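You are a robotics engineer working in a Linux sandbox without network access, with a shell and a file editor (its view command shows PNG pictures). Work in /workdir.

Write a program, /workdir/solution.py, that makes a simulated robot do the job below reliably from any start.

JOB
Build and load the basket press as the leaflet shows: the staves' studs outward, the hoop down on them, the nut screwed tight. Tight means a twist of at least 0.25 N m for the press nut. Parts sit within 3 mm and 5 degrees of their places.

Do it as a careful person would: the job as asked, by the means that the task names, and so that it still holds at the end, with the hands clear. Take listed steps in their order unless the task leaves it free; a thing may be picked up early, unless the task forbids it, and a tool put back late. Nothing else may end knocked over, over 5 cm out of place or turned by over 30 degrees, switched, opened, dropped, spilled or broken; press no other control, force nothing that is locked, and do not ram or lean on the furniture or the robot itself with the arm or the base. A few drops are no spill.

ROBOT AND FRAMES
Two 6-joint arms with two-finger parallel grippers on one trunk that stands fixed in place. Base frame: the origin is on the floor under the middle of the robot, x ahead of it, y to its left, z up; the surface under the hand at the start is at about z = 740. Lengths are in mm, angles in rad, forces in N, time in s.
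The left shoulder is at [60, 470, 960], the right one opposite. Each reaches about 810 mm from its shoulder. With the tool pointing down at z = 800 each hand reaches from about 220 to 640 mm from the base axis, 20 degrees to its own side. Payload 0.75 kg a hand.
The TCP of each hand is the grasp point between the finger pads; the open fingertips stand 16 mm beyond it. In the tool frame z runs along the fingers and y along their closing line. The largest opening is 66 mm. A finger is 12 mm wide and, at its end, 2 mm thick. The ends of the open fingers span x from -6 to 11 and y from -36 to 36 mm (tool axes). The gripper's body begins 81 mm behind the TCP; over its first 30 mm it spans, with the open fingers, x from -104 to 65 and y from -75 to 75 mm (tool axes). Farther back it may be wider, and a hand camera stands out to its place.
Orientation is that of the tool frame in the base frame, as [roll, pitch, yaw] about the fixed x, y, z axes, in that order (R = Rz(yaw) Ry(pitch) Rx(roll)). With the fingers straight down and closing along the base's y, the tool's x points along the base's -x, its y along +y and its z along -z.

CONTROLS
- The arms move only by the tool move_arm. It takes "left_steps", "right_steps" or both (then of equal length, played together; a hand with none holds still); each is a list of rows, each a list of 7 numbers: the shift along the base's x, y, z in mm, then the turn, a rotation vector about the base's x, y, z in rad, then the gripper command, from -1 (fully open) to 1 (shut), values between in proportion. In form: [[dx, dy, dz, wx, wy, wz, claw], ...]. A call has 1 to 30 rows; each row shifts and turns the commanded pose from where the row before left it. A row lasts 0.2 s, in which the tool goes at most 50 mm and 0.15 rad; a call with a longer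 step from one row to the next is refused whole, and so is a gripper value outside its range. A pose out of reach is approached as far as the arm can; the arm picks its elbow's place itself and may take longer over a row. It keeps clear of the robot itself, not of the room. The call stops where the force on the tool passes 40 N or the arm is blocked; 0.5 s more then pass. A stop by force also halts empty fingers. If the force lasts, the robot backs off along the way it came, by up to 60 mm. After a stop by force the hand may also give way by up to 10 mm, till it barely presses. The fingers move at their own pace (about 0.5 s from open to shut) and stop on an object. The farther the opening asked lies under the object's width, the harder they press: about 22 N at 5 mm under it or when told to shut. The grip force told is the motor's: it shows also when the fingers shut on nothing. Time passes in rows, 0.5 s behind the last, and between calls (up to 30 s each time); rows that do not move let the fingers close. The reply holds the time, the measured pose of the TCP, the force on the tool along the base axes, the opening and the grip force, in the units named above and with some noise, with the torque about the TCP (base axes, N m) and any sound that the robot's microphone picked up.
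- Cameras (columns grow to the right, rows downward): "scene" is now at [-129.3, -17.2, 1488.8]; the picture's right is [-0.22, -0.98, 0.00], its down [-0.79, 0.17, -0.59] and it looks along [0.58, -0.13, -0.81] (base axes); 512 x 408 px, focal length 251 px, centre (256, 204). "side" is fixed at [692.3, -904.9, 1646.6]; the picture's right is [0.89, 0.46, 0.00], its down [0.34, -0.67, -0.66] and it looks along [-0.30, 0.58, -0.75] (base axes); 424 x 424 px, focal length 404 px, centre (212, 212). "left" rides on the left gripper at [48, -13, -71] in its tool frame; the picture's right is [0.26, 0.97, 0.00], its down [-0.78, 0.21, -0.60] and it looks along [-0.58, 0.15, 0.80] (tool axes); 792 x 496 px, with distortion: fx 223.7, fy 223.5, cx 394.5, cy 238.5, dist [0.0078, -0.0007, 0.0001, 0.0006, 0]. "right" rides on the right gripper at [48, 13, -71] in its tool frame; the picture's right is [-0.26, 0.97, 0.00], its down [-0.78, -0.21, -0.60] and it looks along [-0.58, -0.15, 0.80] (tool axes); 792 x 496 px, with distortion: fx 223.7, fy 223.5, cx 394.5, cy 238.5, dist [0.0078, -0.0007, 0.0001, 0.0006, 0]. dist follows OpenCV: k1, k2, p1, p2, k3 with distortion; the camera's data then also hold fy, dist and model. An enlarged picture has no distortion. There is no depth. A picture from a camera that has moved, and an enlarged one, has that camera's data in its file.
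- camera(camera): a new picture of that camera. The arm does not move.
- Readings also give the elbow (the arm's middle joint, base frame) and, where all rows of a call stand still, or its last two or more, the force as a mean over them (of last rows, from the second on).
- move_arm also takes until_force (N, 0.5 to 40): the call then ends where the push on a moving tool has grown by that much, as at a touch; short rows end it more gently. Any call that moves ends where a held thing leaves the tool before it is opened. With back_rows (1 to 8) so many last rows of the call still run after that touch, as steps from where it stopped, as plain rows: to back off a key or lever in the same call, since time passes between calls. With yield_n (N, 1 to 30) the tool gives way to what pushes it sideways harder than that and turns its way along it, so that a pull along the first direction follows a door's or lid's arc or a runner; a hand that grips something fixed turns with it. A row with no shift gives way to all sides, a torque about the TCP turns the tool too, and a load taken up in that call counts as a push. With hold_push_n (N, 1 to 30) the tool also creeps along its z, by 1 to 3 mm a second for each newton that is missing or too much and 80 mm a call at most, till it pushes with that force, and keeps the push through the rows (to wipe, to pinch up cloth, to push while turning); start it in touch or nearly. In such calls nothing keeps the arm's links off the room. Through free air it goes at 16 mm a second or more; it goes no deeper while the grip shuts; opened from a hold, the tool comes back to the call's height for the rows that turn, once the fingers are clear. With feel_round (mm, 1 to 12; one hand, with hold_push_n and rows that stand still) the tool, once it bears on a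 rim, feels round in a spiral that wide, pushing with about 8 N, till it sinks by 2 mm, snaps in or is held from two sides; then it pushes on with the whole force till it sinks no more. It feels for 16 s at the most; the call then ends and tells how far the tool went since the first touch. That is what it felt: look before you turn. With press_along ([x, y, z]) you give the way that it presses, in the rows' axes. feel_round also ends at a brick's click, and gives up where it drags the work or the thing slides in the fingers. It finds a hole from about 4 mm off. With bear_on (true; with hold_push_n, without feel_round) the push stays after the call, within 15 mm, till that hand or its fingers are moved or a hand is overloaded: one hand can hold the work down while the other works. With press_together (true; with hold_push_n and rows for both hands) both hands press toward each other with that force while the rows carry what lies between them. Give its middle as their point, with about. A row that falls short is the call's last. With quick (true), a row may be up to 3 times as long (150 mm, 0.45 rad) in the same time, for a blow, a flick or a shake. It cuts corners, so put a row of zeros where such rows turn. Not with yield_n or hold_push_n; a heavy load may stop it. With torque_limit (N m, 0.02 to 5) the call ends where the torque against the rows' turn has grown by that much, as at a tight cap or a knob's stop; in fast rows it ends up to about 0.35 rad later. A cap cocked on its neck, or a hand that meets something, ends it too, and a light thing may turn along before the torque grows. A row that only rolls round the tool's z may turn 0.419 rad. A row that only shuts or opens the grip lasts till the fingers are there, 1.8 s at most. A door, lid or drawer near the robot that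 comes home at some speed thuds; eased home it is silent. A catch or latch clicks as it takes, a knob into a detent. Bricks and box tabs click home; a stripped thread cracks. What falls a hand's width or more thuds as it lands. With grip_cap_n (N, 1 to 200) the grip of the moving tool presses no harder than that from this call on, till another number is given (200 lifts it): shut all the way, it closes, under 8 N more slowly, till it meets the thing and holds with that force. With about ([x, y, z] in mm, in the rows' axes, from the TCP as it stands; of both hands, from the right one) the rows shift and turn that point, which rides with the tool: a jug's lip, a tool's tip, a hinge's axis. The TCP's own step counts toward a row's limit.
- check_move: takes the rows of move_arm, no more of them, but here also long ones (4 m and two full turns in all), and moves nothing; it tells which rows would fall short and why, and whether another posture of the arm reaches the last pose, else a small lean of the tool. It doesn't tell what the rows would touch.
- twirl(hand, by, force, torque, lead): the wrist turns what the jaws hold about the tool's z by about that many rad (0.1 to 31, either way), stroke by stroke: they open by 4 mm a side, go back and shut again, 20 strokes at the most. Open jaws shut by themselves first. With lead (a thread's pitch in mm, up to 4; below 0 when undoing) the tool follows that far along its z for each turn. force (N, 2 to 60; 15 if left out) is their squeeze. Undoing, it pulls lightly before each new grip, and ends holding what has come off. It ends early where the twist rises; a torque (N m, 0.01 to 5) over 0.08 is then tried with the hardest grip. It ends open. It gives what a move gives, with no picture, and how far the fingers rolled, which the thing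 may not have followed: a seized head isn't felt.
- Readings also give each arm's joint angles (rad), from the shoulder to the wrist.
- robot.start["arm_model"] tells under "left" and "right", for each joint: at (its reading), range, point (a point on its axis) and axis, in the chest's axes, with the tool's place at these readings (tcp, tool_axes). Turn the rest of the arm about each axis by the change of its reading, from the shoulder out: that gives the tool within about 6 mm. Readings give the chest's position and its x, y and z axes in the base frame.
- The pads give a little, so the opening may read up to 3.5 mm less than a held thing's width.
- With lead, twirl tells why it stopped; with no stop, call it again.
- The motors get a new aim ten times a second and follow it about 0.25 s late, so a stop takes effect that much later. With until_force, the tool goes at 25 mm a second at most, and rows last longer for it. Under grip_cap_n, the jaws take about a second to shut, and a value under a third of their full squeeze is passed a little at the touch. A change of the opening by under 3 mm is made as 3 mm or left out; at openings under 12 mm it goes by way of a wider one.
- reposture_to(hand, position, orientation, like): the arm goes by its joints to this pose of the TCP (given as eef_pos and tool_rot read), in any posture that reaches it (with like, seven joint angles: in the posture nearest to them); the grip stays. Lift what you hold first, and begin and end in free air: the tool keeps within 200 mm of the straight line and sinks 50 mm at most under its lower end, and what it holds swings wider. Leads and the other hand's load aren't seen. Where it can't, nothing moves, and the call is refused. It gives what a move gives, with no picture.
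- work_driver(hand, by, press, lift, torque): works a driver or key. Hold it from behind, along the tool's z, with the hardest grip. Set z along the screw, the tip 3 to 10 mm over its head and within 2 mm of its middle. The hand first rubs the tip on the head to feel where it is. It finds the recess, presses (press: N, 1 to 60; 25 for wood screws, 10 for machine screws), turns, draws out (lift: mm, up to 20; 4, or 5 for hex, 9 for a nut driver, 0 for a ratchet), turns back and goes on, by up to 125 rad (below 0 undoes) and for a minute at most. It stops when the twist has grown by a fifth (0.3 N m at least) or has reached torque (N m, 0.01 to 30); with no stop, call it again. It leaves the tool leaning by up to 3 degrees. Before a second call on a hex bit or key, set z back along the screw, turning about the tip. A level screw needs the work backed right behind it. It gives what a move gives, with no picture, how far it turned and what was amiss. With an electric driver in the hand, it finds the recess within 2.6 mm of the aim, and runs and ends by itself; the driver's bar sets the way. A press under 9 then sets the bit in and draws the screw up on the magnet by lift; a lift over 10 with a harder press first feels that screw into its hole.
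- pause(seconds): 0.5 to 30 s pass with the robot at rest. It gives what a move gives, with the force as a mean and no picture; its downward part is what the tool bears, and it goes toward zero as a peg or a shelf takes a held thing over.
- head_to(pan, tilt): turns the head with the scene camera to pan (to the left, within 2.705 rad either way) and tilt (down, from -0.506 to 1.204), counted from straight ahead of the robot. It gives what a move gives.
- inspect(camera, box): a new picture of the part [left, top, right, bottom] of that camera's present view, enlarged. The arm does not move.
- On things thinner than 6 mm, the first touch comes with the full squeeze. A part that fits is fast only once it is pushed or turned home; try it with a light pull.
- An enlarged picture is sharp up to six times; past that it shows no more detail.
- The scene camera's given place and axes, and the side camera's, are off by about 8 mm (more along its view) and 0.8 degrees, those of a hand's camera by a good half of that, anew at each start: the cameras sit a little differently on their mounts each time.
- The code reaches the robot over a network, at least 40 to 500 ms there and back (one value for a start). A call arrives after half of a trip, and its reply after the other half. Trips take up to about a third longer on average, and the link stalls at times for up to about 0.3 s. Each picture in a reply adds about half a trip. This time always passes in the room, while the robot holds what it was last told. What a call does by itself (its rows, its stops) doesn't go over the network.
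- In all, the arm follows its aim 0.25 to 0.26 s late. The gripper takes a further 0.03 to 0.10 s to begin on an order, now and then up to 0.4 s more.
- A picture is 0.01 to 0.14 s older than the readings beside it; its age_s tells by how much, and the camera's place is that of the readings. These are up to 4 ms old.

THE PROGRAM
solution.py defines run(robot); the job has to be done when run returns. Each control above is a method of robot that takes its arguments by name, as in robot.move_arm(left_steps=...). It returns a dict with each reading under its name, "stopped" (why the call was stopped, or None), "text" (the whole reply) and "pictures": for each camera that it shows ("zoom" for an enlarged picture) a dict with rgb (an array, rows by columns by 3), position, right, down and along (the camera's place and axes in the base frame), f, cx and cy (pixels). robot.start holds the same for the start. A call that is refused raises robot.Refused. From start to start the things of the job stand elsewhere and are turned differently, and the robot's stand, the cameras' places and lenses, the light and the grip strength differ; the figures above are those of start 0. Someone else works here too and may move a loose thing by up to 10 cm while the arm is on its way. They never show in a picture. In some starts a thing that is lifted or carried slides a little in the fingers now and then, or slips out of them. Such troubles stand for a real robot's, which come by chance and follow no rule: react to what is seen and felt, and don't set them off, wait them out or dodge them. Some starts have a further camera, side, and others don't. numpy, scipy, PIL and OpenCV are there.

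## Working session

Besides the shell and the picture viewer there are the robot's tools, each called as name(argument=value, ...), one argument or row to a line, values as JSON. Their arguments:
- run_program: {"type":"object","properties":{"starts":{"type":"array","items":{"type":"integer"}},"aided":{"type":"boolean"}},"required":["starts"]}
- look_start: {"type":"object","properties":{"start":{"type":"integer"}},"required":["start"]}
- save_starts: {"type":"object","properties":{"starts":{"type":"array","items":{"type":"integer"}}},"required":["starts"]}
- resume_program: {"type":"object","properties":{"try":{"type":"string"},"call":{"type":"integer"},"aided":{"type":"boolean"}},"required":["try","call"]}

Start 0 reads:
time_s: 0.0
left_eef_pos: [283.7, 50.5, 1081.9]
left_tool_rot: [3.128, -0.007, 3.136]
left_ft_force: [0.5, -0.6, 0.9]
left_ft_torque: [0.03, 0.02, 0.04]
left_gripper_width: 65.9
left_finger_force: 0.1
left_joint angles: [1.08, 0.475, 0.0, 0.819, 0.002, 1.864, 1.075]
left_elbow: [150.1, 302.0, 1200.0]
right_eef_pos: [334.9, -250.2, 1083.2]
right_tool_rot: [-3.133, -0.01, -3.14]
right_ft_force: [0.9, 0.3, 0.3]
right_ft_torque: [0.03, -0.02, 0.02]
right_gripper_width: 65.9
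right_finger_force: 0.1
right_joint angles: [0.675, -0.012, 0.0, 1.51, 0.0, 1.66, 0.672]
right_elbow: [103.9, -434.9, 1260.9]
chest position: [-0.0, -0.2, 960.1]
chest axes: [[1.0, 0.0, 0.0], [0.0, 1.0, 0.0], [0.0, 0.0, 1.0]]
head pan, tilt: [-0.216, 0.937]
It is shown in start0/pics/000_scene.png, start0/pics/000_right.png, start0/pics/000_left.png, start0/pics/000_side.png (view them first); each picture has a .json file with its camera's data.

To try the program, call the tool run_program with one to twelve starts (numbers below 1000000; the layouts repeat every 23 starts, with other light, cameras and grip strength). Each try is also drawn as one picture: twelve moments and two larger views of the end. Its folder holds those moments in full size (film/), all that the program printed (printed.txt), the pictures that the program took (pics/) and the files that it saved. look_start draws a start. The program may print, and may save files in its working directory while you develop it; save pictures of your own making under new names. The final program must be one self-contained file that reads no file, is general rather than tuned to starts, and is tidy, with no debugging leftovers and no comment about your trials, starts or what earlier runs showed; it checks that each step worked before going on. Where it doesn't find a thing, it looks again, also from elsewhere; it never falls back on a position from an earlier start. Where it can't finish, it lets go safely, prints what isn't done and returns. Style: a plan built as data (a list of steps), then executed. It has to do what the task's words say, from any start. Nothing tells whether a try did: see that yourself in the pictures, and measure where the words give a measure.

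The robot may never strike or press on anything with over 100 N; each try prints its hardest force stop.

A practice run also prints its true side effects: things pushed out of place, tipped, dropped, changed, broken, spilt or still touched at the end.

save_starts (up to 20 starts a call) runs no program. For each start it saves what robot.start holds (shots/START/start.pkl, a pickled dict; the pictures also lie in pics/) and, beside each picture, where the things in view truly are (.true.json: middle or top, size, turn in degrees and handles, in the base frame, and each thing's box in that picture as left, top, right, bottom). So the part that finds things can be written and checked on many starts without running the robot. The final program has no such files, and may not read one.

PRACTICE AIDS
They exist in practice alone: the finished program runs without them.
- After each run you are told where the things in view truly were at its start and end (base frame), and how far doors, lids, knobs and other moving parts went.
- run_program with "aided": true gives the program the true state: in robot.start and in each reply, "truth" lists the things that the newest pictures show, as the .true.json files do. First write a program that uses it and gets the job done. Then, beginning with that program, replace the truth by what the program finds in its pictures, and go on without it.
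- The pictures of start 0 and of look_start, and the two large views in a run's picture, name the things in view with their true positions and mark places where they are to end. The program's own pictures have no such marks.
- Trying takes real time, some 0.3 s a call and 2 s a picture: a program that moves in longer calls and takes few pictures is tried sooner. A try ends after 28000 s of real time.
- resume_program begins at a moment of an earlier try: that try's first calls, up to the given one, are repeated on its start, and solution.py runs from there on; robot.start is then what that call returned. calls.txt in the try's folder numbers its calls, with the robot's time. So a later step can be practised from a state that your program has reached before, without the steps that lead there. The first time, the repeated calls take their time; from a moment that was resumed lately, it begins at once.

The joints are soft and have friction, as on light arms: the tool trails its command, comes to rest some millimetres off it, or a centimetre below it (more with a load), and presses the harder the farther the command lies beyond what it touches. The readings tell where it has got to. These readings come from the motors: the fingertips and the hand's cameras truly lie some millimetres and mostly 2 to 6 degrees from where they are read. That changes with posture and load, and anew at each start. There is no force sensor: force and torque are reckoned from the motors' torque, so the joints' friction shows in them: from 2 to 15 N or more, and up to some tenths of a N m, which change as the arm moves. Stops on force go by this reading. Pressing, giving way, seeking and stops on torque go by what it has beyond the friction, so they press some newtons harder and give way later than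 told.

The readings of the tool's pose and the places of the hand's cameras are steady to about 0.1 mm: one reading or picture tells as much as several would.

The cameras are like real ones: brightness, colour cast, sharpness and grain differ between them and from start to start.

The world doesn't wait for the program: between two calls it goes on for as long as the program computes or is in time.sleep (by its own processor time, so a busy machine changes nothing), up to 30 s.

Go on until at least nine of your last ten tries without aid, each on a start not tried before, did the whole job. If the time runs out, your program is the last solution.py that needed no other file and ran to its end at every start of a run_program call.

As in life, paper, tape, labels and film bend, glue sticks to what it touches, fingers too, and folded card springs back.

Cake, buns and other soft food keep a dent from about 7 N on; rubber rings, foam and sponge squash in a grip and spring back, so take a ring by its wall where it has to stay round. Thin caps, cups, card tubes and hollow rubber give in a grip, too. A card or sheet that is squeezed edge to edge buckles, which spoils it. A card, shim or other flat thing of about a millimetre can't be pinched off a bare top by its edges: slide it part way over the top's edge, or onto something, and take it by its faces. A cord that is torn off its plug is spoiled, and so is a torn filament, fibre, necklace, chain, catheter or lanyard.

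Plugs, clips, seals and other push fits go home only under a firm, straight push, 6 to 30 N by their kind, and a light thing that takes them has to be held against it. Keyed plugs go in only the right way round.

```bash
cd /workdir; ls -laR . | head -60; cat start0/pics/*.json; nproc; free -g; python3 -V; pip list 2>/dev/null
```

```text
.:
total 16
drwxr-xr-x  4 agent agent 4096 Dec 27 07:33 .
drwxr-xr-x 22 root  root  4096 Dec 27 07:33 ..
drwxr-xr-x  2 agent agent 4096 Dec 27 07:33 pics
drwxr-xr-x  3 agent agent 4096 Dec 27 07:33 start0

./pics:
total 8
drwxr-xr-x 2 agent agent 4096 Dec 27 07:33 .
drwxr-xr-x 4 agent agent 4096 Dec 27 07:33 ..

./start0:
total 12
drwxr-xr-x 3 agent agent 4096 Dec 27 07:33 .
drwxr-xr-x 4 agent agent 4096 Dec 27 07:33 ..
drwxr-xr-x 2 agent agent 4096 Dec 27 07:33 pics

./start0/pics:
total 1684
drwxr-xr-x 2 agent agent   4096 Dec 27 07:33 .
drwxr-xr-x 3 agent agent   4096 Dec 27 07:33 ..
-rw-r--r-- 1 agent agent    271 Jan  1  1970 000_left.json
-rw-r--r-- 1 agent agent 584129 Jan  1  1970 000_left.png
-rw-r--r-- 1 agent agent    274 Jan  1  1970 000_right.json
-rw-r--r-- 1 agent agent 504787 Jan  1  1970 000_right.png
-rw-r--r-- 1 agent agent    198 Jan  1  1970 000_scene.json
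-rw-r--r-- 1 agent agent 315397 Jan  1  1970 000_scene.png
-rw-r--r-- 1 agent agent    195 Jan  1  1970 000_side.json
-rw-r--r-- 1 agent agent 286160 Jan  1  1970 000_side.png
{"position": [236.7, 36.4, 1152.7], "right": [-0.25, 0.9681, 0.0144], "down": [0.7814, 0.1929, 0.5934], "along": [0.5717, 0.1597, -0.8048], "f": 223.7, "cx": 394.5, "cy": 238.5, "fy": 223.5, "dist": [0.0078, -0.0007, 0.0001, 0.0006, 0], "model": "radial", "age_s": 0.051}{"position": [287.1, -237.1, 1154.4], "right": [0.2547, 0.967, -0.012], "down": [0.7823, -0.1987, 0.5902], "along": [0.5684, -0.1597, -0.8071], "f": 223.7, "cx": 394.5, "cy": 238.5, "fy": 223.5, "dist": [0.0078, -0.0007, 0.0001, 0.0006, 0], "model": "radial", "age_s": 0.04}{"position": [-129.3, -17.2, 1488.8], "right": [-0.2152, -0.9766, 0.0], "down": [-0.7872, 0.1735, -0.5918], "along": [0.5779, -0.1274, -0.8061], "f": 251.2, "cx": 256.0, "cy": 204.0, "age_s": 0.041}{"position": [692.3, -904.9, 1646.6], "right": [0.8897, 0.4566, 0.0], "down": [0.3447, -0.6715, -0.6559], "along": [-0.2995, 0.5836, -0.7548], "f": 404.3, "cx": 212.0, "cy": 212.0, "age_s": 0.09}2
               total        used        free      shared  buff/cache   available
Mem:               3           0           3           0           0           3
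Swap:              0           0           0
Python 3.13.15
```

View /workdir/start0/pics/000_scene.png

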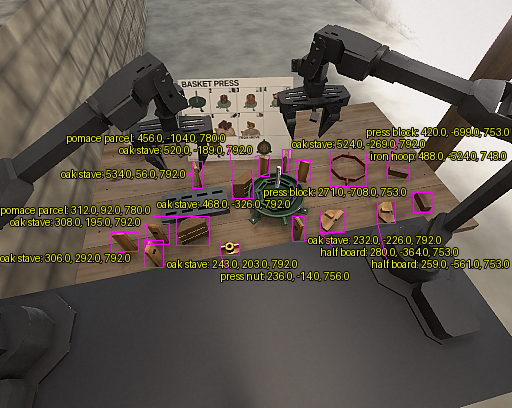

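View /workdir/start0/pics/000_right.png

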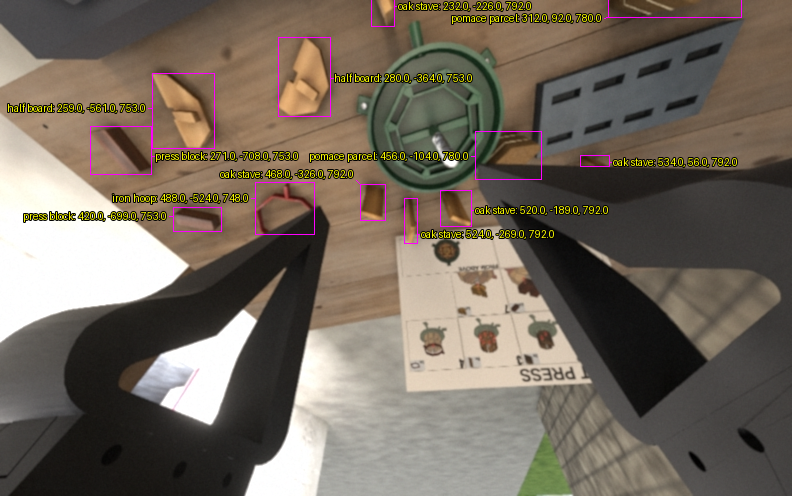

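View /workdir/start0/pics/000_left.png

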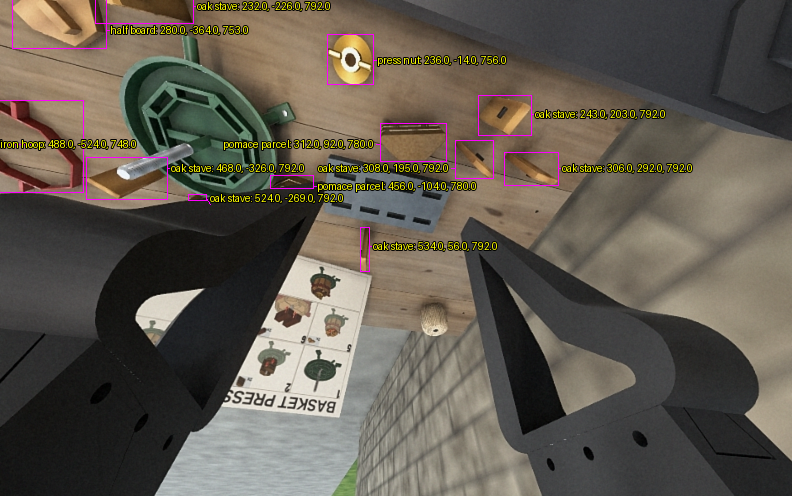

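View /workdir/start0/pics/000_side.png

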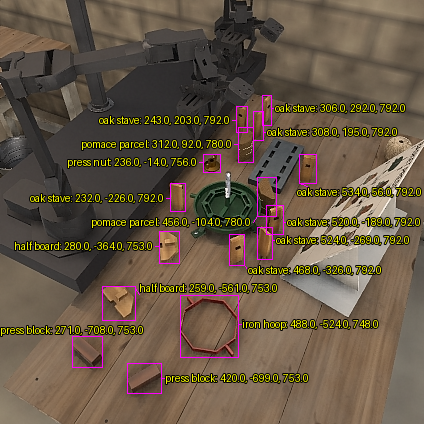

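save_starts(
  starts=[0,1,2,3,4,5,6,7,8,9,10,11],
)

```text
shots/0: start.pkl, pics/000_scene.true.json, pics/000_right.true.json, pics/000_left.true.json, pics/000_side.true.json
shots/1: start.pkl, pics/000_scene.true.json, pics/000_right.true.json, pics/000_left.true.json, pics/000_side.true.json
shots/2: start.pkl, pics/000_scene.true.json, pics/000_right.true.json, pics/000_left.true.json, pics/000_side.true.json
shots/3: start.pkl, pics/000_scene.true.json, pics/000_right.true.json, pics/000_left.true.json, pics/000_side.true.json
shots/4: start.pkl, pics/000_scene.true.json, pics/000_right.true.json, pics/000_left.true.json, pics/000_side.true.json
shots/5: start.pkl, pics/000_scene.true.json, pics/000_right.true.json, pics/000_left.true.json, pics/000_side.true.json
shots/6: start.pkl, pics/000_scene.true.json, pics/000_right.true.json, pics/000_left.true.json, pics/000_side.true.json
shots/7: start.pkl, pics/000_scene.true.json, pics/000_right.true.json, pics/000_left.true.json, pics/000_side.true.json
shots/8: start.pkl, pics/000_scene.true.json, pics/000_right.true.json, pics/000_left.true.json, pics/000_side.true.json
shots/9: start.pkl, pics/000_scene.true.json, pics/000_right.true.json, pics/000_left.true.json, pics/000_side.true.json
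shots/10: start.pkl, pics/000_scene.true.json, pics/000_right.true.json, pics/000_left.true.json, pics/000_side.true.json
shots/11: start.pkl, pics/000_scene.true.json, pics/000_right.true.json, pics/000_left.true.json, pics/000_side.true.json
```

```bash
cd /workdir; ls -R shots/0; cat shots/0/pics/000_scene.true.json; echo; python3 -c "
import pickle
d=pickle.load(open('shots/0/start.pkl','rb'))
for k,v in d.items():
    if k=='pictures':
        for c,p in v.items(): print(c,{a:(b if a!='rgb' else b.shape) for a,b in p.items()})
    else: print(k,':',v)
"; python3 -c "
import numpy,scipy,cv2,PIL;print(numpy.__version__,scipy.__version__,cv2.__version__,PIL.__version__)"; python3 -c "import torch" ; python3 -c "import matplotlib"; python3 -c "import sklearn"; which gcc g++ cc
```

```text
shots/0:
pics
start.pkl

shots/0/pics:
000_left.json
000_left.png
000_left.true.json
000_right.json
000_right.png
000_right.true.json
000_scene.json
000_scene.png
000_scene.true.json
000_side.json
000_side.png
000_side.true.json
{"time_s": 0.0, "things": [{"name": "oak stave", "centre": [308.0, 195.0, 792.0], "size": [36.0, 15.0, 104.0], "yaw": -113.0, "tilt": 0, "foot_top_z": [740.0, 844.0], "box": [147, 223, 169, 244]}, {"name": "oak stave", "centre": [306.0, 292.0, 792.0], "size": [36.0, 15.0, 104.0], "yaw": 86.0, "tilt": 0, "foot_top_z": [740.0, 844.0], "box": [111, 232, 138, 251]}, {"name": "oak stave", "centre": [524.0, -269.0, 792.0], "size": [36.0, 15.0, 104.0], "yaw": 156.0, "tilt": 0, "foot_top_z": [740.0, 844.0], "box": [282, 149, 288, 173]}, {"name": "oak stave", "centre": [520.0, -189.0, 792.0], "size": [36.0, 15.0, 104.0], "yaw": 50.0, "tilt": 0, "foot_top_z": [740.0, 844.0], "box": [259, 155, 269, 176]}, {"name": "oak stave", "centre": [243.0, 203.0, 792.0], "size": [36.0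, 15.0, 104.0], "yaw": -15.0, "tilt": 0, "foot_top_z": [740.0, 844.0], "box": [144, 240, 163, 267]}, {"name": "oak stave", "centre": [534.0, 56.0, 792.0], "size": [36.0, 15.0, 104.0], "yaw": 10.0, "tilt": 0, "foot_top_z": [740.0, 844.0], "box": [192, 161, 202, 188]}, {"name": "oak stave", "centre": [232.0, -226.0, 792.0], "size": [36.0, 15.0, 104.0], "yaw": -169.0, "tilt": 0, "foot_top_z": [740.0, 844.0], "box": [292, 216, 304, 241]}, {"name": "oak stave", "centre": [468.0, -326.0, 792.0], "size": [36.0, 15.0, 104.0], "yaw": 54.0, "tilt": 0, "foot_top_z": [740.0, 844.0], "box": [297, 160, 310, 183]}, {"name": "iron hoop", "centre": [488.0, -524.0, 748.0], "size": [184.0, 132.0, 16.0], "yaw": -27.0, "tilt": 0, "foot_top_z": [740.0, 756.0], "box": [330, 151, 366, 186]}, {"name": "pomace parcel", "centre": [456.0, -104.0, 780.0], "size": [92.0, 37.0, 80.0], "yaw": 126.0, "tilt": 0, "foot_top_z": [740.0, 820.0], "box": [232, 169, 253, 198]}, {"name": "half board", "centre": [280.0, -364.0, 753.0], "size": [101.0, 50.0, 27.0], "yaw": -55.0, "tilt": 0, "foot_top_z": [740.0, 767.0], "box": [320, 209, 344, 232]}, {"name": "press block", "centre": [271.0, -708.0, 753.0], "size": [26.0, 68.0, 26.0], "yaw": 79.0, "tilt": 0, "foot_top_z": [740.0, 766.0], "box": [413, 192, 432, 212]}, {"name": "pomace parcel", "centre": [312.0, 92.0, 780.0], "size": [92.0, 37.0, 80.0], "yaw": -75.0, "tilt": 0, "foot_top_z": [740.0, 820.0], "box": [176, 216, 209, 245]}, {"name": "half board", "centre": [259.0, -561.0, 753.0], "size": [101.0, 50.0, 27.0], "yaw": -21.0, "tilt": 0, "foot_top_z": [740.0, 767.0], "box": [377, 201, 395, 223]}, {"name": "press block", "centre": [420.0, -699.0, 753.0], "size": [26.0, 68.0, 26.0], "yaw": -32.0, "tilt": 0, "foot_top_z": [740.0, 766.0], "box": [387, 165, 409, 179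]}, {"name": "press nut", "centre": [236.0, -14.0, 756.0], "size": [60.0, 53.0, 32.0], "yaw": 87.0, "tilt": 0, "foot_top_z": [740.0, 772.0], "box": [220, 241, 239, 255]}]}
stopped : None
text : time_s: 0.0
left_eef_pos: [283.7, 50.5, 1081.9]
left_tool_rot: [3.128, -0.007, 3.136]
left_ft_force: [0.5, -0.6, 0.9]
left_ft_torque: [0.03, 0.02, 0.04]
left_gripper_width: 65.9
left_finger_force: 0.1
left_joint angles: [1.08, 0.475, 0.0, 0.819, 0.002, 1.864, 1.075]
left_elbow: [150.1, 302.0, 1200.0]
right_eef_pos: [334.9, -250.2, 1083.2]
right_tool_rot: [-3.133, -0.01, -3.14]
right_ft_force: [0.9, 0.3, 0.3]
right_ft_torque: [0.03, -0.02, 0.02]
right_gripper_width: 65.9
right_finger_force: 0.1
right_joint angles: [0.675, -0.012, 0.0, 1.51, 0.0, 1.66, 0.672]
right_elbow: [103.9, -434.9, 1260.9]
chest position: [-0.0, -0.2, 960.1]
chest axes: [[1.0, 0.0, 0.0], [0.0, 1.0, 0.0], [0.0, 0.0, 1.0]]
head pan, tilt: [-0.216, 0.937]
time_s : 0.0
left_eef_pos : [283.7, 50.5, 1081.9]
left_tool_rot : [3.128, -0.007, 3.136]
left_ft_force : [0.5, -0.6, 0.9]
left_ft_torque : [0.03, 0.02, 0.04]
left_gripper_width : 65.9
left_finger_force : 0.1
left_joint angles : [1.08, 0.475, 0.0, 0.819, 0.002, 1.864, 1.075]
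left_elbow : [150.1, 302.0, 1200.0]
right_eef_pos : [334.9, -250.2, 1083.2]
right_tool_rot : [-3.133, -0.01, -3.14]
right_ft_force : [0.9, 0.3, 0.3]
right_ft_torque : [0.03, -0.02, 0.02]
right_gripper_width : 65.9
right_finger_force : 0.1
right_joint angles : [0.675, -0.012, 0.0, 1.51, 0.0, 1.66, 0.672]
right_elbow : [103.9, -434.9, 1260.9]
chest position : [-0.0, -0.2, 960.1]
chest axes : [[1.0, 0.0, 0.0], [0.0, 1.0, 0.0], [0.0, 0.0, 1.0]]
head pan, tilt : [-0.216, 0.937]
scene {'position': array([-129.3,  -17.2, 1488.8]), 'right': array([-0.2152, -0.9766,  0.    ]), 'down': array([-0.7872,  0.1735, -0.5918]), 'along': array([ 0.5779, -0.1274, -0.8061]), 'f': 251.2, 'cx': 256.0, 'cy': 204.0, 'age_s': 0.041, 'rgb': (408, 512, 3)}
right {'position': array([ 287.1, -237.1, 1154.4]), 'right': array([ 0.2547,  0.967 , -0.012 ]), 'down': array([ 0.7823, -0.1987,  0.5902]), 'along': array([ 0.5684, -0.1597, -0.8071]), 'f': 223.7, 'cx': 394.5, 'cy': 238.5, 'fy': 223.5, 'dist': array([ 0.0078, -0.0007,  0.0001,  0.0006,  0.    ]), 'model': 'radial', 'age_s': 0.04, 'rgb': (496, 792, 3)}
left {'position': array([ 236.7,   36.4, 1152.7]), 'right': array([-0.25  ,  0.9681,  0.0144]), 'down': array([0.7814, 0.1929, 0.5934]), 'along': array([ 0.5717,  0.1597, -0.8048]), 'f': 223.7, 'cx': 394.5, 'cy': 238.5, 'fy': 223.5, 'dist': array([ 0.0078, -0.0007,  0.0001,  0.0006,  0.    ]), 'model': 'radial', 'age_s': 0.051, 'rgb': (496, 792, 3)}
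side {'position': array([ 692.3, -904.9, 1646.6]), 'right': array([0.8897, 0.4566, 0.    ]), 'down': array([ 0.3447, -0.6715, -0.6559]), 'along': array([-0.2995,  0.5836, -0.7548]), 'f': 404.3, 'cx': 212.0, 'cy': 212.0, 'age_s': 0.09, 'rgb': (424, 424, 3)}
arm_model : {'left': {'at': [1.08053, 0.47525, 0.0, 0.81821, 0.00105, 1.86436, 1.07442], 'range': [[-3.05433, 3.05433], [-1.81514, 1.22173], [0.0, 0.0], [0.03491, 3.10669], [-3.05433, 3.05433], [-1.8326, 2.19911], [-3.05433, 3.05433]], 'point': [[60.0, 470.0, -48.1], [60.0, 470.0, 0.0], [60.0, 470.0, 0.0], [149.6, 302.2, 239.5], [240.2, 132.5, 294.3], [285.4, 47.7, 321.7], [284.6, 49.1, 216.9]], 'axis': [[0.0, 0.0, -1.0], [0.8822, 0.4709, 0.0], [0.0, 0.0, 0.0], [0.8822, 0.4709, 0.0], [-0.4529, 0.8485, -0.2739], [0.8823, 0.4707, -0.0009], [0.0085, -0.0139, 0.9999]], 'slides': [False, False, False, False, False, False, False], 'tcp': [283.8, 50.4, 121.9], 'tool_axes': [[-1.0, 0.0056, 0.0077], [0.0057, 0.9999, 0.0138], [-0.0077, 0.0139, -0.9999]]}, 'right': {'at': [0.67474, -0.01274, 0.0, 1.50971, 0.0007, 1.65911, 0.67195], 'range': [[-3.05433, 3.05433], [-1.81514, 1.22173], [0.0, 0.0], [0.03491, 3.10669], [-3.05433, 3.05433], [-1.8326, 2.19911], [-3.05433, 3.05433]], 'point': [[60.0, -470.0, -48.0], [60.0, -470.0, 0.0], [60.0, -470.0, 0.0], [103.5, -435.2, 300.7], [259.3, -310.6, 315.5], [337.1, -248.3, 322.8], [335.9, -249.2, 218.1]], 'axis': [[0.0, 0.0, 1.0], [-0.6248, 0.7808, 0.0], [0.0, 0.0, 0.0], [-0.6248, 0.7808, 0.0], [0.7787, 0.6231, 0.0737], [-0.6248, 0.7808, 0.0006], [-0.0117, -0.0086, -0.9999]], 'slides': [False, False, False, False, False, False, False], 'tcp': [334.9, -250.0, 123.1], 'tool_axes': [[-0.9999, -0.0022, 0.0109], [-0.0022, 1.0, -0.0085], [-0.0109, -0.0086, -0.9999]]}}
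2.3.5 1.16.1 4.12.0 12.3.0Traceback (most recent call last):
  File "<string>", line 1, in <module>
    import torch
ModuleNotFoundError: No module named 'torch'
Traceback (most recent call last):
  File "<string>", line 1, in <module>
    import matplotlib
ModuleNotFoundError: No module named 'matplotlib'
Traceback (most recent call last):
  File "<string>", line 1, in <module>
    import sklearn
ModuleNotFoundError: No module named 'sklearn'
which: no gcc in (/usr/local/sbin:/usr/local/bin:/usr/sbin:/usr/bin:/sbin:/bin)
which: no g++ in (/usr/local/sbin:/usr/local/bin:/usr/sbin:/usr/bin:/sbin:/bin)
which: no cc in (/usr/local/sbin:/usr/local/bin:/usr/sbin:/usr/bin:/sbin:/bin)
```

save_starts(
  starts=[12,13,14,15,16,17,18,19,20,21,22],
)

```text
shots/12: start.pkl, pics/000_scene.true.json, pics/000_right.true.json, pics/000_left.true.json, pics/000_side.true.json
shots/13: start.pkl, pics/000_scene.true.json, pics/000_right.true.json, pics/000_left.true.json, pics/000_side.true.json
shots/14: start.pkl, pics/000_scene.true.json, pics/000_right.true.json, pics/000_left.true.json, pics/000_side.true.json
shots/15: start.pkl, pics/000_scene.true.json, pics/000_right.true.json, pics/000_left.true.json, pics/000_side.true.json
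shots/16: start.pkl, pics/000_scene.true.json, pics/000_right.true.json, pics/000_left.true.json, pics/000_side.true.json
shots/17: start.pkl, pics/000_scene.true.json, pics/000_right.true.json, pics/000_left.true.json, pics/000_side.true.json
shots/18: start.pkl, pics/000_scene.true.json, pics/000_right.true.json, pics/000_left.true.json, pics/000_side.true.json
shots/19: start.pkl, pics/000_scene.true.json, pics/000_right.true.json, pics/000_left.true.json, pics/000_side.true.json
shots/20: start.pkl, pics/000_scene.true.json, pics/000_right.true.json, pics/000_left.true.json, pics/000_side.true.json
shots/21: start.pkl, pics/000_scene.true.json, pics/000_right.true.json, pics/000_left.true.json, pics/000_side.true.json
shots/22: start.pkl, pics/000_scene.true.json, pics/000_right.true.json, pics/000_left.true.json, pics/000_side.true.json
```

```bash
cd /workdir; mkdir -p tools v; cat > tools/mont.py <<'E'
import sys, numpy as np, cv2
def mont(ims, cols, out, scale=1.0, labels=None):
    ims=[cv2.imread(i) if isinstance(i,str) else i for i in ims]
    ims=[cv2.resize(i,None,fx=scale,fy=scale,interpolation=cv2.INTER_AREA if scale<1 else cv2.INTER_CUBIC) for i in ims]
    h=max(i.shape[0] for i in ims); w=max(i.shape[1] for i in ims)
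    rows=(len(ims)+cols-1)//cols
    M=np.zeros((rows*h,cols*w,3),np.uint8)
    for k,i in enumerate(ims):
        r,c=divmod(k,cols); M[r*h:r*h+i.shape[0],c*w:c*w+i.shape[1]]=i
        if labels: cv2.putText(M,str(labels[k]),(c*w+4,r*h+16),0,0.55,(0,255,255),2)
    cv2.imwrite(out,M)
if __name__=='__main__':
    mont(sys.argv[4:],int(sys.argv[2]),sys.argv[1],float(sys.argv[3]),[s.split('/')[-1][:-4] for s in sys.argv[4:]])
E
python3 -c "
import sys; sys.path.insert(0,'tools')
from mont import mont
mont([f'shots/{i}/pics/000_scene.png' for i in range(12)],4,'v/a.png',1,list(range(12)))
mont([f'shots/{i}/pics/000_scene.png' for i in range(12,23)],4,'v/b.png',1,list(range(12,23)))
"
```

```text
(no output)
```

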